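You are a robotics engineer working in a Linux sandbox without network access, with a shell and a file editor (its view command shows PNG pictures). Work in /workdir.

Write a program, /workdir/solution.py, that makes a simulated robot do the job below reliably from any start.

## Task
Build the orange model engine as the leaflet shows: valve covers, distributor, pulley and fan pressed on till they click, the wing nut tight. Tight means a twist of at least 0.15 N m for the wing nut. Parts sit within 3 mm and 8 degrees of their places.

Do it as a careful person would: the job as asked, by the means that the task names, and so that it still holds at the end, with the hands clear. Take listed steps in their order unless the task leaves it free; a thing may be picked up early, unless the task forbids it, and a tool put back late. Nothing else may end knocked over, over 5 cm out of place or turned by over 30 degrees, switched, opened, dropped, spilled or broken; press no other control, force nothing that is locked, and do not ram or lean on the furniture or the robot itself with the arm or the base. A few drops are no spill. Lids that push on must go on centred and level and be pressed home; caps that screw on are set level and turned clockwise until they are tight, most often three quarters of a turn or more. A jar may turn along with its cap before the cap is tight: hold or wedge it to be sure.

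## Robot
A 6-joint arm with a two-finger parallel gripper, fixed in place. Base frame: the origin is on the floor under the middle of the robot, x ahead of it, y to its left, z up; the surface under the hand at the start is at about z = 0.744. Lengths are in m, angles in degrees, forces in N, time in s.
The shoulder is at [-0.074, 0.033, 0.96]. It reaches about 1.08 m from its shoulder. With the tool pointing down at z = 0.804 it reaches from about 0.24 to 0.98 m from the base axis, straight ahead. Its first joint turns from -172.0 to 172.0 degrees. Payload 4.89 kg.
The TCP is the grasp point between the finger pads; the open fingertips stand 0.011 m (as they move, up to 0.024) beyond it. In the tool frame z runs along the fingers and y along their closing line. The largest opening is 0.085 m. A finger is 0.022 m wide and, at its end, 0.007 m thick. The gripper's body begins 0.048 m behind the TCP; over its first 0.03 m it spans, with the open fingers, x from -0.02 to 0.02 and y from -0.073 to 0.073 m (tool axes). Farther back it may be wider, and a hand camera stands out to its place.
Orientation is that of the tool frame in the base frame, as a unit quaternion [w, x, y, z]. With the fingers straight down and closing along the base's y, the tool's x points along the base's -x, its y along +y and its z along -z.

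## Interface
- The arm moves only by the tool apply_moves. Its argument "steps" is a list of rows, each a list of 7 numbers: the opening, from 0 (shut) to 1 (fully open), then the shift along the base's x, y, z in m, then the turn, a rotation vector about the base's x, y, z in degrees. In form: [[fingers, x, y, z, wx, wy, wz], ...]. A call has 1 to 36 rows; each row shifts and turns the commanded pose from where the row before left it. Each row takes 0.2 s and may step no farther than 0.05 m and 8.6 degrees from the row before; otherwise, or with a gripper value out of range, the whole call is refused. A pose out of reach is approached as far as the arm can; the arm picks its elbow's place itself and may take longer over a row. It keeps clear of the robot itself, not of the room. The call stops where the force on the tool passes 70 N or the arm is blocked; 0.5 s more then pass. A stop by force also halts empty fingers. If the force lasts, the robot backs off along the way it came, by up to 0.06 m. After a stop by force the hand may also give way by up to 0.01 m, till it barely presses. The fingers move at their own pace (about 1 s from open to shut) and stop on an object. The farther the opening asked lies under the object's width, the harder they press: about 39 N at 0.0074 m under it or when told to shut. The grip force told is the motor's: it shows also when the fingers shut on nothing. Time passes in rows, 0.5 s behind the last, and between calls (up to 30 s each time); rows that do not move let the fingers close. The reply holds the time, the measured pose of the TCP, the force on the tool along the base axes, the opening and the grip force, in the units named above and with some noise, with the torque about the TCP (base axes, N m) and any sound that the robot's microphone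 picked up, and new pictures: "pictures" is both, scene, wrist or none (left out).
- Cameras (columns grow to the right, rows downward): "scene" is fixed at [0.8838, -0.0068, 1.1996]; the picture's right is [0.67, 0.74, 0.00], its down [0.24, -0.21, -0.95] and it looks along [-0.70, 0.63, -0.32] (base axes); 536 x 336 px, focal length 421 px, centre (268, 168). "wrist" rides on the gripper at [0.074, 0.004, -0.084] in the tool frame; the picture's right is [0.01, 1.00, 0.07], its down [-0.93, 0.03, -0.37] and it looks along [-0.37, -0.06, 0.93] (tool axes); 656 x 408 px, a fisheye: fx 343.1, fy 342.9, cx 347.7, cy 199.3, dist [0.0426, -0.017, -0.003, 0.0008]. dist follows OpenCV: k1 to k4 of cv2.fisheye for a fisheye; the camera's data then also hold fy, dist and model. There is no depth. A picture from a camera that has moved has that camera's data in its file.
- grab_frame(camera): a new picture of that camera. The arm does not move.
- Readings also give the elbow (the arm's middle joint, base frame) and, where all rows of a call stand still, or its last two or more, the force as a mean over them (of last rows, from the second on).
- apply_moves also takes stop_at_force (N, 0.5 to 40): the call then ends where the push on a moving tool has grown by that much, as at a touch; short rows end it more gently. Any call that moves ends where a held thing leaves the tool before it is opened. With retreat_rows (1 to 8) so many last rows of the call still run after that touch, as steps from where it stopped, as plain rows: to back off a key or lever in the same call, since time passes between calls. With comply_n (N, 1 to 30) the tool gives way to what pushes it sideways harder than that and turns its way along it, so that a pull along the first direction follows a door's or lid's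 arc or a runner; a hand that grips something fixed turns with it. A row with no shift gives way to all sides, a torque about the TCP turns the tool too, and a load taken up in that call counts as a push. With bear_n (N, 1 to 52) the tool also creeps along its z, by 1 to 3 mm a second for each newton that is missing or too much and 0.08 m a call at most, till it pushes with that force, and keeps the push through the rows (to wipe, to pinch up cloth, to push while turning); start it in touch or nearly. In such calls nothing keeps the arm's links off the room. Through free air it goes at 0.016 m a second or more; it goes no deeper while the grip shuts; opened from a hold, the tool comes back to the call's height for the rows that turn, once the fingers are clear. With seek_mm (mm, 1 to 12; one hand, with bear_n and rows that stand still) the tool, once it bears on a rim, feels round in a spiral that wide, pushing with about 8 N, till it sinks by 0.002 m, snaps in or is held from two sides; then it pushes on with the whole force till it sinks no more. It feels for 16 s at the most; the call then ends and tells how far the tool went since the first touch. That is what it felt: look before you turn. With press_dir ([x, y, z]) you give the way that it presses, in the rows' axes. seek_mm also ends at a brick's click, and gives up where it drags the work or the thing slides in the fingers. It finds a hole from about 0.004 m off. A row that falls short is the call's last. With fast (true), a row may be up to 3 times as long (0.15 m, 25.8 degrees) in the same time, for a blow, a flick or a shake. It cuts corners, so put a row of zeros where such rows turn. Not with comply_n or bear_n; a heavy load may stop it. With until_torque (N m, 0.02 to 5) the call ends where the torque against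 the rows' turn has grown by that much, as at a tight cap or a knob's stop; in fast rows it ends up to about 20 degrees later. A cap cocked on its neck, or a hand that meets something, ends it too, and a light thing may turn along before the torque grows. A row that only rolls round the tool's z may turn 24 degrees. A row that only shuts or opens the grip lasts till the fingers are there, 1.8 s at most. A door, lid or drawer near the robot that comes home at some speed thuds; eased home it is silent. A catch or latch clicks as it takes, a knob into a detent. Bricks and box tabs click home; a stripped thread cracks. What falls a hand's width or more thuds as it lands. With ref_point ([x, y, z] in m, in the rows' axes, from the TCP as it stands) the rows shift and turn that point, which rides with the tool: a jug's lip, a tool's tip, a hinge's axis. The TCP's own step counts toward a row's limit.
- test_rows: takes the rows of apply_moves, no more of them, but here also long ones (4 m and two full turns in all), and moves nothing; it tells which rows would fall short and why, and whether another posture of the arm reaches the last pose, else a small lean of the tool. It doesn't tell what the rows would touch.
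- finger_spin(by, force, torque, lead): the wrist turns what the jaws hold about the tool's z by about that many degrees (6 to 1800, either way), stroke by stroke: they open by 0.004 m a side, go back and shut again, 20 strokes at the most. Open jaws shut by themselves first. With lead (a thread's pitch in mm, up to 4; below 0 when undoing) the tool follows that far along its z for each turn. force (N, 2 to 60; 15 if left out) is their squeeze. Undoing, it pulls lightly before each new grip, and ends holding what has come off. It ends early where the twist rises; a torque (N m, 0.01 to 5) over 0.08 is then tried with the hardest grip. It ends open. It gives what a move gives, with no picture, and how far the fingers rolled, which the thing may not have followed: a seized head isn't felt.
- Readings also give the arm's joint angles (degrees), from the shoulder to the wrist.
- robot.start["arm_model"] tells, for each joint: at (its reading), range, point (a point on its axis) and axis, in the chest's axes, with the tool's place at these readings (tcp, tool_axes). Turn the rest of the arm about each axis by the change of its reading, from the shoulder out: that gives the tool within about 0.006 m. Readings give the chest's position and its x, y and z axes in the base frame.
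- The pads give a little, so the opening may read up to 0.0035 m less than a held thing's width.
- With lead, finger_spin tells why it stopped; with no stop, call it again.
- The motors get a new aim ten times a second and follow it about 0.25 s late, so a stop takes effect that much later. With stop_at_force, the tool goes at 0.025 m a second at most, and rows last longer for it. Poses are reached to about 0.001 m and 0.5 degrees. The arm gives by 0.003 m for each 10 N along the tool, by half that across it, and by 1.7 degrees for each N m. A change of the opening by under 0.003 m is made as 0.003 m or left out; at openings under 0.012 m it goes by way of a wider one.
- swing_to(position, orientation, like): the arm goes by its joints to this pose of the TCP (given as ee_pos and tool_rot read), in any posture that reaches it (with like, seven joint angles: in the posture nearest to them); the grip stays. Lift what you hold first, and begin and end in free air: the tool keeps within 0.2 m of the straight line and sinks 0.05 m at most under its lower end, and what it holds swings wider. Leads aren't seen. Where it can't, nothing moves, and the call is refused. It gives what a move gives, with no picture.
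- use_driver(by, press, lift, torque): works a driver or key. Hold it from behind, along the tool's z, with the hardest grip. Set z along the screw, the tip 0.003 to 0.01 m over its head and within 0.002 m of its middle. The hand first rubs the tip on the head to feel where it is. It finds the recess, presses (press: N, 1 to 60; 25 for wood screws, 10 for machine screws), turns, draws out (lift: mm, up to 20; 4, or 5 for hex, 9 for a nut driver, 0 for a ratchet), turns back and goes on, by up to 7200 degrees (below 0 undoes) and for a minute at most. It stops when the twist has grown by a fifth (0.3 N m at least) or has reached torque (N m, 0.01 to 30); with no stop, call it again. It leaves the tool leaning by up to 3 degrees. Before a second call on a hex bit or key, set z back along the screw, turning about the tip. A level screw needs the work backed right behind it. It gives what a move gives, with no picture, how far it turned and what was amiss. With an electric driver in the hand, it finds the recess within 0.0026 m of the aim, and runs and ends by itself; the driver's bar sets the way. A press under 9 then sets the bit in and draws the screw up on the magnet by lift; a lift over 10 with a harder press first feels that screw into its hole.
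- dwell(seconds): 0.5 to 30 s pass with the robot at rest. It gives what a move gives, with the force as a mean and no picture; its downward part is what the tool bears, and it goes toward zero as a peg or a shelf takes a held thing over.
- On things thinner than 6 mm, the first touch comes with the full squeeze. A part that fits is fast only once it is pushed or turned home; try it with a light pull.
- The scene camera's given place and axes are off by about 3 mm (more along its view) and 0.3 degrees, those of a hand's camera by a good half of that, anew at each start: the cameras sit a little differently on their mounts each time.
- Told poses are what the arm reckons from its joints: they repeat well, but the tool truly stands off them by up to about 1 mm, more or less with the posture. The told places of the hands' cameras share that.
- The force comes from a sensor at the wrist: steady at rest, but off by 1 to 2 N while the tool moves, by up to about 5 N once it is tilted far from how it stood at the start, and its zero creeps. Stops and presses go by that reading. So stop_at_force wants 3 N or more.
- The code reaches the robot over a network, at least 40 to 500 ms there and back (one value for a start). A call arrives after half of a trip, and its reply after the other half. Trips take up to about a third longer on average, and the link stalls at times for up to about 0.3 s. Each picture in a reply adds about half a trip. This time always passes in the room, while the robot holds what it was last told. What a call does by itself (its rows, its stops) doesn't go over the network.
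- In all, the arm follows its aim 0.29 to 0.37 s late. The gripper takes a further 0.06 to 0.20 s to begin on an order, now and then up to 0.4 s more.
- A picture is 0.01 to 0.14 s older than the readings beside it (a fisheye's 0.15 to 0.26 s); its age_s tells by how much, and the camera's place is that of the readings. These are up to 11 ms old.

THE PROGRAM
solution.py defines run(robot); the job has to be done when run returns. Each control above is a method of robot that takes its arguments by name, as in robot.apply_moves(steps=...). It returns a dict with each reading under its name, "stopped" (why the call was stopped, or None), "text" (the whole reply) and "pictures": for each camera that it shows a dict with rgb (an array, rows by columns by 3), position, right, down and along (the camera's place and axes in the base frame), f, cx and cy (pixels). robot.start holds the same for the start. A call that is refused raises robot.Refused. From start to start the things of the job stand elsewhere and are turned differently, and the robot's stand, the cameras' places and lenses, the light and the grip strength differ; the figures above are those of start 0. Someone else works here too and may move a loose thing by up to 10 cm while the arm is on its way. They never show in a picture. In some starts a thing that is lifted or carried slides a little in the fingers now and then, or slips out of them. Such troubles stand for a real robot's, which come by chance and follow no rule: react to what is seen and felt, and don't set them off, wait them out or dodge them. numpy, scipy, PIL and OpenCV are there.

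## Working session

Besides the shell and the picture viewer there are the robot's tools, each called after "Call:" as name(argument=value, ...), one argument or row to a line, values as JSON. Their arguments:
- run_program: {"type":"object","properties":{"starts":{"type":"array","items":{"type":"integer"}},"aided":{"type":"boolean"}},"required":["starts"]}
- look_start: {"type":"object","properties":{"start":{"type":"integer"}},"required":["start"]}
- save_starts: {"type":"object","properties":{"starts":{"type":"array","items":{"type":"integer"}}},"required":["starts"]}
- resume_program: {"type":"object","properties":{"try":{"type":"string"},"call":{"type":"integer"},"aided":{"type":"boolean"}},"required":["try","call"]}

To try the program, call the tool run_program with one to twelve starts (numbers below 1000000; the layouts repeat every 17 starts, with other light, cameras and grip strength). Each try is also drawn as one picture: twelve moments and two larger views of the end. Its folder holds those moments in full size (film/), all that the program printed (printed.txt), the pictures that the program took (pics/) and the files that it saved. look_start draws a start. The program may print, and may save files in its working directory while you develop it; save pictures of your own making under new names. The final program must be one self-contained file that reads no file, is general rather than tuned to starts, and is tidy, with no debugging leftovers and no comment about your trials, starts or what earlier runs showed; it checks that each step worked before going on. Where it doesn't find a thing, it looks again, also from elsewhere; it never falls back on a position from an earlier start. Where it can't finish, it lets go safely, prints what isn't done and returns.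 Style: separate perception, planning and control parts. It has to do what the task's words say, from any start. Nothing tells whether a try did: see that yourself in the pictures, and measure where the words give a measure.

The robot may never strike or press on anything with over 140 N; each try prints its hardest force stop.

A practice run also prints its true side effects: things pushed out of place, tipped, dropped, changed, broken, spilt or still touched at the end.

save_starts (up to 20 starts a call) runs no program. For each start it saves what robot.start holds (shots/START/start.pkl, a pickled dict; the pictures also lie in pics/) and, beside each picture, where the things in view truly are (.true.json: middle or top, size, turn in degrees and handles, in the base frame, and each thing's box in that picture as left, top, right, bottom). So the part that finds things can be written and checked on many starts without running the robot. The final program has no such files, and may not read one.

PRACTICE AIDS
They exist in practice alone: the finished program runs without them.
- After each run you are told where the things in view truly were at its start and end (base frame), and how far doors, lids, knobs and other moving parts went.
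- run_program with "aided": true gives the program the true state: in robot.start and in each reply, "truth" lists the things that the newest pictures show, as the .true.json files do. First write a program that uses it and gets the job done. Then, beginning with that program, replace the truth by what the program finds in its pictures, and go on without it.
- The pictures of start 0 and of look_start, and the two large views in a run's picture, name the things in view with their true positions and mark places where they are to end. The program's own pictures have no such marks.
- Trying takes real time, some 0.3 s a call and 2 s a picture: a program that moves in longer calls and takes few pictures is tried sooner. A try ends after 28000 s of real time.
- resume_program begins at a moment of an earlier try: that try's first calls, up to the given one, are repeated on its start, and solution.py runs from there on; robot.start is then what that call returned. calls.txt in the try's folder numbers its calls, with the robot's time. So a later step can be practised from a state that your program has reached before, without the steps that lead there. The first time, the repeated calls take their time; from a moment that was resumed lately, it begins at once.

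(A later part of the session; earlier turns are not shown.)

```bash
cd /workdir && wc -l src/*.py dev/*.py && cat src/10_geometry.py src/20_shape.py src/22_models.py
```

```text
   65 src/10_geometry.py
  149 src/20_shape.py
   54 src/22_models.py
   78 src/24_kinds.py
  135 src/30_view.py
   92 src/32_fit.py
   73 src/33_plan.py
   52 src/34_engine.py
   57 src/36_parts.py
   58 src/50_kin.py
   73 src/60_arm.py
   71 dev/base.py
   11 dev/e1.py
   30 dev/e2.py
   19 dev/lib.py
  109 dev/metro.py
   15 dev/mont.py
 1141 total
import itertools
from typing import NamedTuple

import cv2
import numpy as np
from scipy import ndimage
from scipy.spatial import ConvexHull, cKDTree
from scipy.spatial.transform import Rotation

MM = 0.001
X, Y, Z = np.eye(3)


# ======================================================================================
# Geometry: poses are 4 x 4 matrices, lengths in m, angles in degrees
# ======================================================================================

def unit(v):
    v = np.asarray(v, float)
    return v / (np.linalg.norm(v, axis=-1, keepdims=True) + 1e-12)


def pose(rotation=np.eye(3), position=(0, 0, 0)):
    T = np.eye(4)
    T[:3, :3], T[:3, 3] = rotation, position
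    return T


def shift(v):
    return pose(position=v)


def turn(rotvec):
    return pose(Rotation.from_rotvec(rotvec, degrees=True).as_matrix())


def inverse(T):
    return pose(T[:3, :3].T, -T[:3, :3].T @ T[:3, 3])


def apply(T, points):
    return np.asarray(points, float) @ T[:3, :3].T + T[:3, 3]


def about(point, rotvec):
    """A turn about an axis through a point."""
    return shift(point) @ turn(rotvec) @ shift(-np.asarray(point, float))


def rotvec_between(A, B):
    return Rotation.from_matrix(B[:3, :3] @ A[:3, :3].T).as_rotvec(degrees=True)


def angle_between(a, b):
    return float(np.degrees(np.arccos(np.clip(unit(a) @ unit(b), -1, 1))))


def heading(v):
    return float(np.degrees(np.arctan2(v[1], v[0])))


def blend(A, B, share):
    """The pose that lies this share of the way from A to B."""
    rotation = turn(share * rotvec_between(A, B)) @ A
    return pose(rotation[:3, :3], A[:3, 3] + share * (B[:3, 3] - A[:3, 3]))


# ======================================================================================
# Models: the kit and the hand, in mm at scale 1
# ======================================================================================

def both(a):
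    return -a, a


class Shape:
    """A rigid thing, given in mm, as convex solids and the edges that a camera sees on them."""

    def __init__(self, spacing=1.2):
        self.spacing = spacing
        self.solids = []                 # (planes, corners)
        self.barrels = []                # (frame, radius, heights)
        self.edges = np.zeros((0, 4, 3))  # point, tangent and the normals of the two faces

    def _add_edges(self, frame, points, *directions):
        rows = [apply(frame, points) * MM]
        rows += [np.broadcast_to(d, points.shape) @ frame[:3, :3].T for d in directions]
        self.edges = np.concatenate([self.edges, np.stack(rows, 1)])

    def _line(self, frame, a, b, normal, other_normal):
        count = int(np.linalg.norm(b - a) / self.spacing - 0.513)
        if count > 1:
            share = np.arange(1, count + 1)[:, None] / (count + 1)
            self._add_edges(frame, a + share * (b - a), unit(b - a), normal, other_normal)

    def _ring(self, frame, radius, z, normal, other_normal):
        count = max(10, int(2 * np.pi * radius / self.spacing))
        a = np.arange(count)[:, None] * 2 * np.pi / count
        out = np.cos(a) * X + np.sin(a) * Y
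        self._add_edges(frame, radius * out + z * Z, np.cross(Z, out),
                        normal[0] * out + normal[1] * Z, other_normal[0] * out + other_normal[1] * Z)

    def hull(self, corners, frame=np.eye(4), edges=True):
        corners = apply(frame, corners)
        planes = []
        for plane in ConvexHull(corners).equations:
            if all(plane[:3] @ known[:3] < 1 - 1e-8 for known in planes):
                planes.append(plane)
        planes = np.array(planes)
        self.solids.append((planes * [1, 1, 1, MM], corners * MM))
        if edges:
            lies_on = np.abs(corners @ planes[:, :3].T + planes[:, 3]) < 1e-6
            for i, j in itertools.combinations(range(len(corners)), 2):
                faces = planes[lies_on[i] & lies_on[j], :3]
                if len(faces) == 2:
                    self._line(np.eye(4), corners[i], corners[j], *faces)
        return self

    def box(self, xs, ys, zs, frame=np.eye(4), bevel=0.0, edges=True):
        corners = np.array(list(itertools.product(xs, ys, zs)), float)
        if bevel:
            inward = bevel * np.sign(corners.mean(0) - corners)
            corners = np.concatenate([corners + inward * (1 - axis) for axis in (X, Y, Z)])
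        return self.hull(corners, frame, edges)

    def prism(self, outline_xz, ys, frame=np.eye(4), edges=True):
        return self.hull([(x, y, z) for x, z in outline_xz for y in ys], frame, edges)

    def lathe(self, profile, frame=np.eye(4), edges=True):
        """A convex round solid; the profile lists (radius, z) from the bottom up."""
        angles = np.arange(20) * np.pi / 10
        self.hull([(r * np.cos(a), r * np.sin(a), z) for r, z in profile for a in angles], frame, False)
        if edges:
            pieces = list(zip(profile, profile[1:]))
            normals = [(0, -1)] + [unit((z1 - z0, r0 - r1)) for (r0, z0), (r1, z1) in pieces] + [(0, 1)]
            for k, (r, z) in enumerate(profile):
                self._ring(frame, r, z, normals[k], normals[k + 1])
            for (r0, z0), (r1, z1) in pieces:
                if r0 == r1:
                    heights = np.linspace(z0, z1, int((z1 - z0) / self.spacing + 1.513))[1:-1]
                    self.barrels.append((frame, r0, heights))
        return self

    def hole(self, radius, centre):
        """The rim of a round mark or hole in a face that looks up."""
        self._ring(shift(centre), radius, 0, (0, 1), (0, 1))
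        return self

    def patch(self, xs, ys, frame):
        """The rim of a flat rectangle of another colour."""
        corners = np.array([(xs[i], ys[j], 0) for i, j in ((0, 0), (1, 0), (1, 1), (0, 1))], float)
        for a, b in zip(corners, np.roll(corners, -1, 0)):
            self._line(frame, a, b, Z, Z)
        return self

    def corners(self):
        return np.concatenate([corners for _, corners in self.solids])

    def distance(self, points):
        """A lower bound on how far each point lies outside the shape."""
        return np.min([(points @ planes[:, :3].T + planes[:, 3]).max(1) for planes, _ in self.solids], 0)

    def hides(self, points, eye, margin=-0.1 * MM):
        """Which lines from the points to the eye pass through the shape grown by the margin."""
        hidden = np.zeros(len(points), bool)
        for planes, _ in self.solids:
            near = points @ planes[:, :3].T + planes[:, 3] - margin
            far = planes[:, :3] @ eye + planes[:, 3] - margin
            crossing = near / (near - far + 1e-15)
            enter = np.where(near > 0, np.where(far > 0, 2, crossing), 0).max(1)
            leave = np.where((near <= 0) & (far > 0), crossing, 1).min(1)
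            hidden |= enter < leave
        return hidden

    def seen_edges(self, eye):
        """Points and tangents of the edges seen from the eye, and which of them are outlines."""
        points, tangents = self.edges[:, 0], self.edges[:, 1]
        facing = np.einsum('nk,nfk->nf', unit(eye - points), self.edges[:, 2:])
        front = facing.max(1) > 0.02
        found = [(points[front], tangents[front], facing.min(1)[front] <= 0.02)]
        for frame, radius, heights in self.barrels:
            local = apply(inverse(frame), eye / MM)
            distance = np.hypot(local[0], local[1])
            if distance > 1.5 * radius:
                for side in (-1, 1):
                    a = np.arctan2(local[1], local[0]) + side * np.arccos(radius / distance)
                    line = radius * (np.cos(a) * X + np.sin(a) * Y) + heights[:, None] * Z
                    found.append((apply(frame, line) * MM, np.tile(frame[:3, 2], (len(line), 1)),
                                  np.ones(len(line), bool)))
        points, tangents, outline = (np.concatenate(column) for column in zip(*found))
        seen = ~self.hides(points, eye)
        return points[seen], tangents[seen], outline[seen]


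class Body:
    """A shape at a pose and a scale."""

    def __init__(self, shape, T, scale=1.0):
        self.shape, self.T, self.scale = shape, T, scale

    def at(self, T):
        return Body(self.shape, T, self.scale)

    def world(self, points):
        return apply(self.T, np.asarray(points, float) * self.scale)

    def local(self, points):
        return apply(inverse(self.T), points) / self.scale

    def distance(self, points):
        return self.shape.distance(self.local(points)) * self.scale

    def hides(self, points, eye, margin):
        return self.shape.hides(self.local(points), self.local(eye), margin)


# The engine's frame lies on the mat under the block, with y toward its back and z up.
DECK = 104.0
STUD = shift((0, 8, 0))
STUD_TOP = 168.0
DISTRIBUTOR_SEAT = shift((0, -43, DECK))
BANKS = [turn(a * Z) @ shift((40.1, 0, 100)) @ turn(40 * Y) for a in (0, 180)]
CRANK = shift((0, -56, 56.2)) @ turn(90 * X)
PUMP = shift((0, -65, 88)) @ turn(90 * X)
LEAFLET_SLOPE = 62.0


def engine_shape():
    shape = Shape(2.0).box(both(60), (-70, 64.8), (1, 7), bevel=1)
    for x, y in itertools.product(both(49.8), (-59.8, 55.1)):
        shape.hole(3.1, (x, y, 7.5))
    shape.prism([(side * x, z) for x, z in ((23, 46), (28, 70), (21, DECK)) for side in (-1, 1)], both(54))
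    for bank in BANKS:
        shape.box(both(17), both(52), (-30, -0.1), bank, bevel=1.5).patch(both(11), both(46), bank)
    shape.lathe([(7.3, -13), (7.3, 0)], PUMP).lathe([(7.1, -4), (7.1, 0)], CRANK)
    for seat in (PUMP, CRANK, DISTRIBUTOR_SEAT):
        shape.lathe([(2.8, -1), (2.8, 8)], seat, edges=False)
    shape.lathe([(2.4, DECK - 1), (2.4, STUD_TOP)], STUD, edges=False)
    for side in (-1, 1):
        pipes = [(side * x, z) for x, z in ((40, 76), (50, 86), (72, 72), (72, 46), (58, 44))]
        shape.prism(pipes, (-42, 64), edges=False)
    return shape.box(both(22), both(50), (7, 46), edges=False)


def fingertip(opening):
    """How far the fingertips stand beyond the TCP: the fingers swing on links."""
    return np.sqrt((57.15 * MM) ** 2 - (opening / 2 - 5 * MM) ** 2) - 32.4 * MM


def hand_shape(opening, lens=None):
    """The fingers at this opening, with the rest of the hand if the camera's place is given."""
    half, tip = opening / 2 / MM, fingertip(opening) / MM
    shape = Shape(7.0)
    for side in (np.eye(4), turn(180 * Z)):
        shape.box(both(11), (half, half + 7.5), (tip - 38, tip), side)
        shape.box(both(9), (half + 6, half + 14), (tip - 40, tip - 3), side)
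        links = [(half, tip - 34), (half + 31, tip - 39), (69, -66), (68, -88), (10, -88), (10, -55)]
        shape.hull([(x, y, z) for x in both(19.5) for y, z in links], side)
    if lens is not None:
        x, y, z = lens / MM
        shape.box(both(20), both(43), (-100, -48)).lathe([(38, -200), (38, -150), (38, -120), (38, -93)])
        shape.box((-53, -33), both(18), (-116, -74))
        shape.box((x - 14, x + 27), (y - 15, y + 15), (z - 34, z + 7))
        shape.box((35, x), both(8), (-128, z - 14))
    return shape


ENGINE = engine_shape()
```

```bash
cd /workdir && cat src/24_kinds.py src/30_view.py src/32_fit.py
```

```text
def manifold_shape():
    shape = Shape().box(both(17), both(36), (0, 16)).hole(2.8, (0, 0, 16))
    for side in (-1, 1):
        shape.hole(2.4, (0, 26 * side, 16)).lathe([(2, 15), (2, 20.5)], shift((0, 11 * side, 0)), edges=False)
    return shape


def distributor_shape():
    shape = Shape(0.9).lathe([(7.7, 0), (8.5, 0.8), (8.5, 11.2), (7.7, 12)]).lathe([(6, 11), (6, 21)])
    shape.lathe([(8.3, 20), (9.5, 21.2), (9.5, 32.8), (8.3, 34)])
    return shape.lathe([(8, 33.5), (8, 37.5)], edges=False)


def cover_shape():
    shape = Shape(1.5).box(both(13), both(48), (0, 7)).box(both(12.5), both(47.4), (7, 16), bevel=3.1)
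    return shape.box(both(8.5), both(41), (15.5, 17), edges=False)


def pulley_shape():
    return Shape(0.9).lathe([(14, 0), (15, 1), (15, 13), (14, 14)]).hole(3.9, (0, 0, 14.7))


def fan_shape():
    shape = Shape().lathe([(9, 0), (9, 25), (8, 26)])
    for k in range(6):
        shape.box((6, 25.4), both(5.5), both(0.5), shift(13 * Z) @ turn(60 * k * Z) @ turn(20 * X))
    return shape


def carburetor_shape():
    shape = Shape(1.0).box(both(15), both(16), (0, 22)).hole(2.8, (0, 0, 22))
    for side in (-1, 1):
        shape.hole(2.4, (0, 11 * side, 22)).box(both(12), (16 * side, 23 * side), (5, 19), bevel=2)
    return shape


def cleaner_shape():
    shape = Shape().lathe([(29, 15), (29, 17)]).lathe([(28, 0), (28, 1.5)]).hole(2.8, (0, 0, 17))
    return shape.lathe([(27, 1), (27, 16)], edges=False)


def nut_shape():
    shape = Shape(0.7).lathe([(6.9, 0), (6.9, 6.9)]).hole(2.6, (0, 0, 6.9))
    for side in (np.eye(4), turn(180 * Z)):
        shape.prism([(4, 1), (14.3, 7.8), (15.1, 14.8), (9, 14.7), (4, 6)], both(1.6), side)
    return shape


class Pinch(NamedTuple):
    """A way to hold a part: the closing line (None for any across its z), the width and the middle."""
    line: object
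    width: float
    middle: tuple


class Kind(NamedTuple):
    """A kind of part. Its frame lies in the middle of the face that goes on first."""
    name: str
    shape: Shape
    tint: str
    period: int          # the turn about z that leaves it the same; 0 if it is round
    rests: list          # the turns in which it can lie, the usual one first
    pinches: list        # the first is the one to mount it by
    bare: float          # the fingers keep this far from its bottom while they mount it
    lean: float          # the best angle between the fingers and its axis


UPRIGHT, UPSIDE_DOWN, ON_SIDE, ON_END = np.eye(4), turn(180 * Y), turn(90 * Y), turn(90 * X)
MANIFOLD = Kind('intake manifold', manifold_shape(), 'steel', 180, [UPRIGHT], [Pinch(X, 34, (0, 0, 12))], 7.5, 0)
DISTRIBUTOR = Kind('distributor', distributor_shape(), 'blue', 0, [turn(87 * Y)], [Pinch(None, 19, (0, 0, 27))], 10, 45)
COVER = Kind('valve cover', cover_shape(), 'black', 180, [UPRIGHT], [Pinch(X, 26, (0, 0, 9))], 2.2, 0)
PULLEY = Kind('pulley', pulley_shape(), 'yellow', 0, [UPRIGHT], [Pinch(None, 30, (0, 0, 8))], 1.8, 45)
FAN = Kind('fan', fan_shape(), 'yellow', 60, [UPRIGHT], [Pinch(None, 18, (0, 0, 21.5))], 16.5, 45)
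CARBURETOR = Kind('carburetor', carburetor_shape(), 'yellow', 180, [UPRIGHT], [Pinch(X, 30, (0, 0, 14))], 6, 0)
CLEANER = Kind('air cleaner', cleaner_shape(), 'steel', 0, [UPRIGHT], [Pinch(None, 58, (0, 0, 10))], 2.5, 0)
NUT = Kind('wing nut', nut_shape(), 'yellow', 180, [UPRIGHT], [Pinch(Y, 13.8, (0, 0, 4.5))], 1.5, 0)


# ======================================================================================
# Perception: cameras, and models fitted to the edges in their pictures
# ======================================================================================

class View:
    """One picture with its camera."""

    def __init__(self, picture, tool=None, opening=None):
        axes = np.array([picture['right'], picture['down'], picture['along']], float).T
        u, _, vt = np.linalg.svd(axes)
        self.T = pose(u @ vt, picture['position'])
        self.focal = np.array([picture['f'], picture.get('fy', picture['f'])], float)
        self.centre = np.array([picture['cx'], picture['cy']], float)
        self.fisheye = np.array(picture['dist'], float) if picture.get('model') == 'fisheye' else None
        self.rgb = np.asarray(picture['rgb'], np.float32)
        self.tool, self.opening = tool, opening
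        self.blockers = []
        self._plain, self._grain = None, {}

    @property
    def eye(self):
        return self.T[:3, 3]

    @property
    def plain(self):
        """The picture without thin bright lines, such as the grid of the mat."""
        if self._plain is None:
            disc = cv2.getStructuringElement(cv2.MORPH_ELLIPSE, (5, 5))
            self._plain = cv2.morphologyEx(cv2.GaussianBlur(self.rgb, (0, 0), 0.5), cv2.MORPH_OPEN, disc)
        return self._plain

    def grain(self, blur):
        """The directions of the picture's edges, spread over some pixels."""
        if blur not in self._grain:
            self._grain[blur] = cv2.GaussianBlur(edge_directions(self.plain), (0, 0), blur)
        return self._grain[blur]

    def _stretch(self, angle):
        return np.polyval(np.r_[self.fisheye[::-1], 1], angle ** 2)

    def project(self, points):
        q = (np.asarray(points, float) - self.eye) @ self.T[:3, :3]
        if self.fisheye is None:
            return q[..., :2] / q[..., 2:] * self.focal + self.centre
        radius = np.hypot(q[..., 0], q[..., 1]) + 1e-12
        angle = np.arctan2(radius, q[..., 2])
        return q[..., :2] * (angle * self._stretch(angle) / radius)[..., None] * self.focal + self.centre

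    def rays(self, pixels):
        m = (np.asarray(pixels, float) - self.centre) / self.focal
        radius = np.linalg.norm(m, axis=-1, keepdims=True) + 1e-12
        angle = np.arctan(radius)
        if self.fisheye is not None:
            for _ in range(8):
                angle = radius / self._stretch(angle)
        return np.concatenate([m / radius * np.sin(angle), np.cos(angle)], -1) @ self.T[:3, :3].T

    def on_level(self, pixels, z):
        rays = self.rays(pixels)
        return self.eye + rays * (z - self.eye[2]) / np.minimum(rays[..., 2:], -1e-3)

    def silhouette(self, bodies):
        """The picture's pixels that the bodies cover, as ones."""
        mask = np.zeros(self.rgb.shape[:2], np.float32)
        for body in bodies:
            for _, corners in body.shape.solids:
                pixels = np.clip(self.project(body.world(corners)), -3000, 3000)
                cv2.fillConvexPoly(mask, cv2.convexHull(np.round(pixels).astype(np.int32)), 1)
        return mask

    def contains(self, pixels, border=4):
        size = np.array(self.rgb.shape[1::-1])
        return ((pixels > border) & (pixels < size - 1 - border)).all(-1)


def edge_directions(image):
    """For each pixel, the direction across its edge as a doubled angle; zero where there is none."""
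    smooth = cv2.GaussianBlur(image, (0, 0), 0.7)
    level = smooth.mean(-1, keepdims=True) + 60
    dx, dy = (cv2.Sobel(smooth, cv2.CV_32F, *order) / (8 * level) for order in ((1, 0), (0, 1)))
    tensor = np.stack([(dx * dx - dy * dy).sum(-1), 2 * (dx * dy).sum(-1)], -1)
    return tensor / ((dx * dx + dy * dy).sum(-1, keepdims=True) + 0.025 ** 2)


def doubled(normals):
    return np.stack([normals[..., 0] ** 2 - normals[..., 1] ** 2, 2 * normals[..., 0] * normals[..., 1]], -1)


def sample(image, pixels):
    """The image's values at any array of pixel places."""
    flat = np.asarray(pixels, np.float32).reshape(-1, 2)
    grid = np.resize(flat, (len(flat) // 1024 + 1, 1024, 2))
    values = cv2.remap(image, grid, None, cv2.INTER_LINEAR, borderMode=cv2.BORDER_REPLICATE)
    return values.reshape(-1, *image.shape[2:])[:len(flat)].reshape(pixels.shape[:-1] + image.shape[2:])


def expected_edges(body, view, others=(), apart=2.5):
    """Where the body's edges should show: points, pixels and pixel normals.

    Of edges that run too close to be told apart, only the outline is kept."""
    points, tangents, outline = body.shape.seen_edges(body.local(view.eye))
    points, tangents = body.world(points), tangents @ body.T[:3, :3].T
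    pixels = view.project(points)
    along = unit(view.project(points + 0.1 * MM * tangents) - pixels)
    normals = along[:, ::-1] * [1, -1]
    keep = view.contains(pixels)
    i, j = cKDTree(pixels).query_pairs(apart + 1.5, output_type='ndarray').T
    offset = np.abs(((pixels[j] - pixels[i]) * unit(normals[i] + normals[j] * np.sign(
        (normals[i] * normals[j]).sum(1))[:, None])).sum(1))
    crowded = (np.abs((normals[i] * normals[j]).sum(1)) > 0.9) & (offset > 0.4) & (offset < apart)
    i, j = i[crowded], j[crowded]
    keep[i[~outline[i] | outline[j]]] = keep[j[~outline[j] | outline[i]]] = False
    for blocker in [*view.blockers, *others]:
        keep[keep] = ~blocker.hides(points[keep] + 3 * MM * unit(view.eye - points[keep]), view.eye, 1.2 * MM)
    return points[keep], pixels[keep], normals[keep]


def find_edges(view, pixels, normals, reach):
    """How far along each normal the picture has an edge, how strong it is, and its brighter side."""
    steps = np.arange(-reach - 2, reach + 2.01, 0.5)
    along = normals[:, ::-1] * [1, -1]
    places = pixels[:, None] + steps[:, None] * normals[:, None]
    profile = sum(sample(view.plain, places + k * along[:, None]) for k in (-1.0, 0.0, 1.0)) / 3
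    slope = profile[:, 4:] + profile[:, 3:-1] - profile[:, 1:-3] - profile[:, :-4]
    strength, steps = np.linalg.norm(slope, axis=-1), steps[2:-2]
    before, middle, after = strength[:, :-2], strength[:, 1:-1], strength[:, 2:]
    peaks = np.where((middle >= before) & (middle > after), middle, 0) / (profile[:, 3:-3].mean(-1) + 60)
    best = (peaks * np.exp(-(steps[1:-1] / reach) ** 2)).argmax(1)
    rows = np.arange(len(best))
    a, b, c = before[rows, best], middle[rows, best], after[rows, best]
    fine = 0.25 * np.clip((c - a) / (2 * b - a - c + 1e-9), -1, 1)
    brighter = unit(slope[rows, best + 1]) @ unit((1, 1, 1))
    return steps[best + 1] + fine, peaks[rows, best], brighter


def edge_support(body, view, others=()):
    """The share of the body's expected edges that the picture shows, and how many were expected."""
    _, pixels, normals = expected_edges(body, view, others)
    if len(pixels) < 8:
        return 0.0, len(pixels)
    offset, strength, _ = find_edges(view, pixels, normals, 2.0)
    good = np.exp(-(offset / 0.9) ** 4) * np.clip(strength / 0.15 - 0.25, 0, 1)
    return float((good * (alignment(view.grain(0.8), pixels, normals) > 0.1)).mean()), len(pixels)


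def alignment(grain, pixels, normals):
    """How well the picture's edges at these pixels lie across these normals, from -1 to 1."""
    return (sample(grain, pixels) * doubled(normals)).sum(-1)


def best_shifts(body, view, shifts, blur, others=(), count=1):
    """The best (score, body) among the body's shifted copies, judged by the picture's edges."""
    points, pixels, normals = expected_edges(body, view, others)
    if len(points) < 8:
        return []
    every = slice(None, None, len(points) // 160 + 1)
    scores = alignment(view.grain(blur), view.project(points[every] + shifts[:, None]), normals[every]).mean(1)
    return [(scores[k], body.at(shift(shifts[k]) @ body.T)) for k in np.argsort(-scores)[:count]]


def grid(step, *spans):
    """Shifts on a grid; each span is a vector that reaches from the middle to the rim."""
    counts = [int(round(np.linalg.norm(span) / step)) for span in spans]
    lines = [np.arange(-n, n + 1)[:, None] * step * unit(span) for n, span in zip(counts, spans)]
    return np.array([sum(parts) for parts in itertools.product(*lines)])


def edge_equations(body, view, frame, reach, others):
    """Linear equations (rows, offsets, weights) for a change of the body's pose in the frame (mm and
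    degrees), of its scale (percent), of the camera's pose, and for the glare of bright faces."""
    points, pixels, normals = expected_edges(body, view, others)
    if len(points) == 0:
        return np.zeros((0, 14)), np.zeros(0), np.zeros(0)
    offset, strength, brighter = find_edges(view, pixels, normals, reach)
    gain = np.stack([((view.project(points + 0.01 * MM * axis) - pixels) * normals).sum(1) * 100
                     for axis in (X, Y, Z)], 1)

    def twist(T):
        lever = np.cross((points - T[:3, 3]) / MM, gain) * np.radians(1)
        return np.hstack([gain @ T[:3, :3], lever @ T[:3, :3]])

    growth = ((points - body.T[:3, 3]) / MM * gain).sum(1) / 100
    rows = np.column_stack([twist(frame), growth, -twist(view.T), brighter])
    return rows, offset, np.minimum(strength / 0.4, 1) ** 2


def fit(body, views, slack, frame=None, reaches=(4, 3, 2, 1.5, 1.5), others=(), scale_slack=0, camera_slack=(0,) * 6):
    """The body moved onto the edges in the views.

    The slack tells how far it may be off along and about the frame's axes (mm, degrees).
    With camera_slack, the views' cameras are corrected as well, all alike."""
    frame = body.T if frame is None else frame
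    stiffness = 1 / np.maximum(np.r_[slack, scale_slack, camera_slack, 0.15], 1e-5) ** 2
    total = np.zeros(14)
    for reach in reaches:
        equations = [edge_equations(body, view, frame, reach, others) for view in views]
        rows, offsets, weights = (np.concatenate(column) for column in zip(*equations))
        total[13] = 0
        change = np.zeros(14)
        for width in (1.0, 0.6, 0.4, 0.3, 0.3):
            trust = weights / (1 + ((offsets - rows @ change) / (width * reach)) ** 2) ** 2
            change = np.linalg.solve(rows.T @ (rows * trust[:, None]) + np.diag(stiffness),
                                     rows.T @ (trust * offsets) - stiffness * total)
        total += change
        motion = frame @ shift(change[:3] * MM) @ turn(change[3:6]) @ inverse(frame)
        frame = shift(frame[:3, :3] @ change[:3] * MM) @ frame
        body = Body(body.shape, motion @ body.T, body.scale * (1 + change[6] / 100))
        if any(camera_slack):
            for view in views:
                view.T = view.T @ shift(change[7:10] * MM) @ turn(change[10:13])
    return body


def best_fit(guesses, views, slack, frame=None, others=(), **options):
    """The (support, body) that ends best when each guess is fitted."""
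    results = [(0.0, None)]
    for guess in guesses:
        body = fit(guess, views, slack, frame, others=others, **options)
        shares, counts = np.array([edge_support(body, view, others) for view in views]).T
        results.append((float(shares @ counts / max(counts.sum(), 1)), body))
    return max(results, key=lambda result: result[0])


def leaders(scored, count):
    return [thing for _, thing in sorted(scored, key=lambda pair: -pair[0])[:count]]
```

```bash
cd /workdir && cat src/33_plan.py src/34_engine.py src/36_parts.py src/50_kin.py src/60_arm.py
```

```text
def tinted(rgb, tint):
    """How well each colour suits a part of this tint, from 0 to 1."""
    red, green, blue = np.moveaxis(rgb + 10, -1, 0)
    brightest = np.maximum(np.maximum(red, green), blue)
    if tint == 'yellow':
        value = np.maximum(((red + green) / 2 - blue) / brightest / 0.25 - 0.8, np.clip((green - 235) / 30, 0, 0.6))
    elif tint == 'black':
        value = np.minimum((190 - brightest) / 70, 1.6 - np.abs(blue - red) / brightest / 0.3)
    elif tint == 'blue':
        value = np.maximum((blue - green) / brightest / 0.15 - 0.9, 1.2 - np.abs(blue - red) / brightest / 0.2)
    else:
        value = 1.7 - np.abs((red - blue) / brightest - 0.08) / 0.15
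    return np.clip(value, 0, 1)


class Plan:
    """A stretch of the table as seen from straight above, merged from several views."""

    CELL = 1.25 * MM

    def __init__(self, views, frame, xs, ys, known):
        self.views, self.frame = views, frame
        x, y = np.meshgrid(np.arange(*xs, self.CELL), np.arange(*ys, self.CELL))
        self.places = np.stack([x, y, 0 * x], -1)
        self.covered = [cv2.dilate(view.silhouette(known + view.blockers), np.ones((7, 7))) for view in views]
        self._levels = {}

    def level(self, height):
        """Edge directions, colours and how much is seen, on a level above the table."""
        key = round(height / (2 * MM))
        if key not in self._levels:
            points = apply(self.frame, self.places + 2 * MM * key * Z)
            total, weights = 0, 1e-9
            for view, covered in zip(self.views, self.covered):
                pixels = view.project(points)
                colours = sample(view.plain, pixels)
                weight = view.contains(pixels) * (sample(covered, pixels) == 0) * unit(view.eye - points)[..., 2] ** 8
                total = total + weight[..., None] * np.dstack([edge_directions(colours), colours, np.ones_like(weight)])
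                weights = weights + weight[..., None]
            merged = cv2.GaussianBlur((total / weights).astype(np.float32), (0, 0), 0.9)
            self._levels[key] = merged[..., :2], merged[..., 2:5], merged[..., 5]
        return self._levels[key]

    def matches(self, body, tint, above=0.0, count=3):
        """The best (score, body) over all shifts of a body that is posed at the frame's origin."""
        points, tangents, _ = body.shape.seen_edges(body.local(0.5 * Z))
        points, normals = body.world(points), np.cross(tangents @ body.T[:3, :3].T, Z)[:, :2]
        use = (points[:, 2] > above) & (np.linalg.norm(normals, axis=1) > 0.5)
        points, normals = points[use], unit(normals[use])
        directions, colours, seen = self.level(np.median(points[:, 2]))
        half = int(np.abs(points[:, :2]).max() / self.CELL) + 2
        cells = np.round(points[:, :2] / self.CELL).astype(np.int32) + half
        stamp = np.zeros((4, 2 * half + 1, 2 * half + 1), np.float32)
        stamp[:3, cells[:, 1], cells[:, 0]] = np.column_stack([doubled(normals), np.ones(len(cells))]).T
        for _, corners in body.shape.solids:
            outline = np.round(body.world(corners)[:, :2] / self.CELL).astype(np.int32) + half
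            cv2.fillConvexPoly(stamp[3], cv2.convexHull(outline), 1)

        def swept(image, kernel):
            return cv2.filter2D(np.ascontiguousarray(image), -1, kernel, borderType=cv2.BORDER_CONSTANT)

        shown = np.maximum(swept(seen, stamp[2]) / stamp[2].sum(), 0.7)
        scores = (swept(directions[..., 0], stamp[0]) + swept(directions[..., 1], stamp[1])) / stamp[2].sum() / shown
        if tint:
            scores *= 0.4 + 0.6 * swept(tinted(colours, tint) * seen, stamp[3]) / stamp[3].sum() / shown
        found = []
        for _ in range(count):
            row, column = np.unravel_index(scores.argmax(), scores.shape)
            found.append((float(scores[row, column]), body.at(self.frame @ shift(self.places[row, column]) @ body.T)))
            cv2.circle(scores, (int(column), int(row)), 12, 0, -1)
        return found


def spot_engine(view, table):
    """(score, place) of the most likely orange block on a blue mat within the arm's reach."""
    red, green, blue = np.moveaxis(cv2.GaussianBlur(view.plain, (0, 0), 1.5), -1, 0)
    cool = np.maximum(green, blue)
    orange = np.clip((red - cool) / (red + 20) / 0.25 - 0.4, 0, 1)
    mat = np.clip(((green + blue) / 2 - red) / (cool + 20) / 0.12, 0, 1)
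    places = grid(0.012, 1.05 * X, 1.05 * Y)
    radius = np.linalg.norm(places, axis=1)
    places = places[(radius > 0.35) & (radius < 1.05)] + table * Z
    places = places[unit(places - view.eye) @ view.T[:3, 2] > 0.3]
    circle = np.array([turn(a * Z)[:3, 0] for a in range(0, 360, 20)])

    def share(image, offsets):
        pixels = view.project(places[:, None] + offsets)
        return (sample(image, pixels) * view.contains(pixels)).mean(1)

    block = np.concatenate([0.018 * circle + 0.1 * Z, 0.035 * circle + 0.085 * Z, 0.02 * circle + 0.07 * Z])
    scores = share(orange, block) * share(mat, np.concatenate([0.115 * circle, 0.15 * circle]))
    return float(scores.max()), places[scores.argmax()]


def match_engine(view, place):
    """(support, engine) from a picture that shows it from above, near the place."""
    yaws = heading(place) - 90 + np.arange(-78, 79, 6)
    plan = Plan([view], shift(place), both(0.22), both(0.22), [])
    rough = [found for yaw, scale in itertools.product(yaws, (0.9, 0.97, 1.04, 1.11))
             for found in plan.matches(Body(ENGINE, turn(yaw * Z), scale), None, above=0.08, count=1)]
    shifts = grid(2 * MM, 0.008 * X, 0.008 * Y)
    scored = [found for body in leaders(rough, 20) for found in best_shifts(body, view, shifts, 1.5)]
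    return best_fit(leaders(scored, 5), [view], (20, 20, 8, 0, 0, 10), reaches=(6, 5, 4, 3, 2, 1.5), scale_slack=5)


def find_leaflet(views, engine):
    """How far behind the engine the leaflet's foot stands: where its print agrees between the views."""
    across, up = np.meshgrid(np.arange(-0.2, 0.2, 2 * MM), np.arange(0.02, 0.26, 2 * MM))
    sheet = apply(turn(LEAFLET_SLOPE * X), np.stack([across, up, 0 * up], -1))
    covered = [cv2.dilate(view.silhouette([engine] + view.blockers), np.ones((15, 15))) for view in views]
    scored = []
    for distance in np.arange(0.08, 0.22, 2 * MM):
        points = apply(engine.T, sheet + distance * Y)
        prints, shown = [], []
        for view, mask in zip(views, covered):
            pixels = view.project(points)
            grey = np.log(sample(view.rgb, pixels).mean(-1) + 40)
            shown.append(ndimage.minimum_filter(view.contains(pixels) & (sample(mask, pixels) == 0), 7).ravel())
            prints.append((cv2.GaussianBlur(grey, (0, 0), 1) - cv2.GaussianBlur(grey, (0, 0), 3)).ravel())
        prints, shown = np.array(prints) * shown, np.array(shown, float)
        others = 1 - np.eye(len(views))
        scored.append(((prints @ prints.T * others).sum() / ((prints ** 2 @ shown.T * others).sum() + 1e-9), distance))
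    return max(scored)


def middle(body):
    corners = body.shape.corners()
    return body.world((corners.min(0) + corners.max(0)) / 2)


def resting(kind, rest, scale):
    """The part lying in this turn on the level z = 0, with its middle over the origin."""
    body = Body(kind.shape, rest, scale)
    return body.at(shift(-np.r_[middle(body)[:2], body.world(kind.shape.corners())[:, 2].min()]) @ rest)


def likeness(kind, body, views, others):
    """How much the pictures look like this part in this pose, from 0 to 1."""
    total, weights = 0.0, 1e-9
    for view in views:
        support, count = edge_support(body, view, others)
        inside = (cv2.erode(view.silhouette([body]), np.ones((2, 2))) > 0) & (view.silhouette(view.blockers) == 0)
        if count >= 8 and inside.any():
            weight = count / np.linalg.norm(view.eye - middle(body)) ** 2
            total += weight * support * (0.5 + 0.5 * min(1, 1.5 * tinted(view.plain[inside], kind.tint).mean()))
            weights += weight
    return total / weights


def settle_on_table(body, views, others, reaches=(3, 2, 1.5)):
    """The lying part fitted to the views."""
    return fit(body, views, (5, 5, 1, 1, 1, 8), shift(middle(body)), reaches, others)


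def distinct(scored, count, gap):
    """The best bodies, without those that repeat a better one."""
    chosen = []
    for body in leaders(scored, len(scored)):
        if len(chosen) < count and all(np.linalg.norm(middle(body) - middle(other)) > gap
                                       or angle_between(body.T[:3, 2], other.T[:3, 2]) > 60 for other in chosen):
            chosen.append(body)
    return chosen


def find_parts(kind, rests, plan, scale, others):
    """The (likeness, body) of the places in the plan where a part of this kind may lie, the best first."""
    scored = []
    for rest in rests:
        body = resting(kind, rest, scale)
        radius = np.linalg.norm(body.world(kind.shape.corners())[:, :2], axis=1).max()
        period = kind.period if abs(rest[2, 2]) > 0.99 else 360
        for yaw in np.arange(0, max(period, 1), np.degrees(3 * MM / radius)):
            scored += plan.matches(body.at(turn(yaw * Z) @ body.T), kind.tint)
    found = []
    for guess in distinct(scored, 5 + len(rests), 0.012):
        views = sorted(plan.views, key=lambda view: angle_between(view.eye - middle(guess), Z))[:3]
        body = settle_on_table(guess, views, others)
        if all(other.distance(middle(body)[None])[0] > 3 * MM for other in others):
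            found.append((likeness(kind, body, views, others), body))
    return sorted(found, key=lambda pair: -pair[0])


# ======================================================================================
# Planning: reach, clearance, grips and ways
# ======================================================================================

def downward(yaw, lean=0.0):
    """The hand pointing down with its camera behind it as it faces the yaw; it leans to point ahead."""
    return turn(yaw * Z) @ turn((180 - lean) * Y)


class Kinematics:
    """The arm's joints for a pose of the tool, in the posture that it starts in."""

    def __init__(self, start):
        model = start['arm_model']
        chest = pose(np.array(start['chest axes'], float).T, start['chest position'])
        used = np.linalg.norm(model['axis'], axis=1) > 0.5
        self.home, self.limits = np.array(model['at'])[used], np.array(model['range'])[used]
        self.points = apply(chest, model['point'])[used]
        self.axes = unit(np.array(model['axis'])[used] @ chest[:3, :3].T)
        self.tool = chest @ pose(Rotation.from_matrix(np.array(model['tool_axes']).T).as_matrix(), model['tcp'])

    def forward(self, joints):
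        """The tool's pose, and a point on and the direction of each joint's axis."""
        T, points, axes = np.eye(4), [], []
        turns = Rotation.from_rotvec(self.axes * (joints - self.home)[:, None], degrees=True).as_matrix()
        for point, axis, rotation in zip(self.points, self.axes, turns):
            points.append(apply(T, point))
            axes.append(T[:3, :3] @ axis)
            T = T @ pose(rotation, point - rotation @ point)
        return T @ self.tool, np.array(points), np.array(axes)

    def solve(self, tool, near=None):
        """The joint angles for the pose, or None where it is out of reach."""
        joints = self.home.copy() if near is None else near.copy()
        if near is None:
            joints[0] += heading(tool[:3, 3] - self.points[0]) - heading(self.tool[:3, 3] - self.points[0])
            roll = (inverse(self.forward(joints)[0]) @ tool)[:2, :2]
            joints[-1] += np.degrees(np.arctan2(roll[1, 0] - roll[0, 1], np.trace(roll)))
        for _ in range(25):
            now, points, axes = self.forward(joints)
            error = np.r_[tool[:3, 3] - now[:3, 3], 0.3 * np.radians(rotvec_between(now, tool))]
            if np.linalg.norm(error) < 0.2 * MM:
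                joints[-1] = (joints[-1] + 180) % 360 - 180
                inside = np.all((joints > self.limits[:, 0] + 5) & (joints < self.limits[:, 1] - 5))
                bent = joints[2] > 15 and 20 < joints[4] < 160
                return joints if inside and bent else None
            jacobian = np.vstack([np.cross(axes, now[:3, 3] - points).T, 0.3 * axes.T])
            step = np.degrees(np.linalg.solve(jacobian.T @ jacobian + 1e-5 * np.eye(6), jacobian.T @ error))
            joints += step * min(1, 25 / np.abs(step).max())
        return None

    def links(self, joints):
        """Points along the middle of the forearm and the wrist."""
        _, points, axes = self.forward(joints)
        corners = [points[2], points[3], points[4], points[4] + axes[4] * ((points[5] - points[4]) @ axes[4])]
        return np.concatenate([np.linspace(a, b, 6) for a, b in zip(corners, corners[1:])])


# ======================================================================================
# Control: the arm, and the steps of the job
# ======================================================================================

class Setback(Exception):
    """A step did not work."""


class Arm:
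    """The robot's controls in terms of poses, with its newest readings."""

    WIDEST = 0.085

    def __init__(self, robot):
        self.robot = robot
        self.sounds = []
        self.take(robot.start)
        self.grip = self.opening
        self.correction = np.eye(4)
        self.mounts = []

    def take(self, reply):
        w, x, y, z = reply['tool_rot']
        self.tool = pose(Rotation.from_quat([x, y, z, w]).as_matrix(), reply['ee_pos'])
        self.opening = reply['opening']
        self.force = np.array(reply.get('mean force', reply['wrist_force']), float)
        self.reply = reply
        return reply

    @property
    def mount(self):
        """The camera's pose in the tool's frame."""
        rotation = Rotation.from_matrix([T[:3, :3] for T in self.mounts]).mean().as_matrix()
        return pose(rotation, np.mean([T[:3, 3] for T in self.mounts], 0)) @ self.correction

    def row(self, move=(0, 0, 0), rotvec=(0, 0, 0)):
        return [float(v) for v in (np.clip(self.grip / self.WIDEST, 0, 1), *move, *rotvec)]

    def rows(self, poses, step=0.04, swing=7.5):
        rows = []
        for a, b in zip([self.tool] + poses, poses):
            move, rotvec = b[:3, 3] - a[:3, 3], rotvec_between(a, b)
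            count = int(max(np.linalg.norm(move) / step, np.linalg.norm(rotvec) / swing)) + 1
            rows += [self.row(move / count, rotvec / count)] * count
        return rows

    def send(self, rows, **options):
        """Runs the rows, and tells why they were stopped, if they were."""
        for first in range(0, len(rows), 36):
            stopped = self.take(self.robot.apply_moves(steps=rows[first:first + 36], **options))['stopped']
            if stopped:
                return stopped
        return None

    def move(self, *poses, step=0.04):
        stopped = self.send(self.rows(list(poses), step))
        if stopped:
            raise Setback(stopped)

    def look(self):
        """A picture from the hand's camera, taken at rest."""
        self.send([self.row()] * 2, pictures='wrist')
        return self.view(self.reply)

    def view(self, reply):
        view = View(reply['pictures']['wrist'], opening=self.opening)
        self.mounts.append(inverse(self.tool) @ view.T)
        view.T = view.T @ self.correction
        view.tool = self.tool = view.T @ inverse(self.mount)
        view.blockers = [Body(hand_shape(self.opening), view.tool)]
        return view
```

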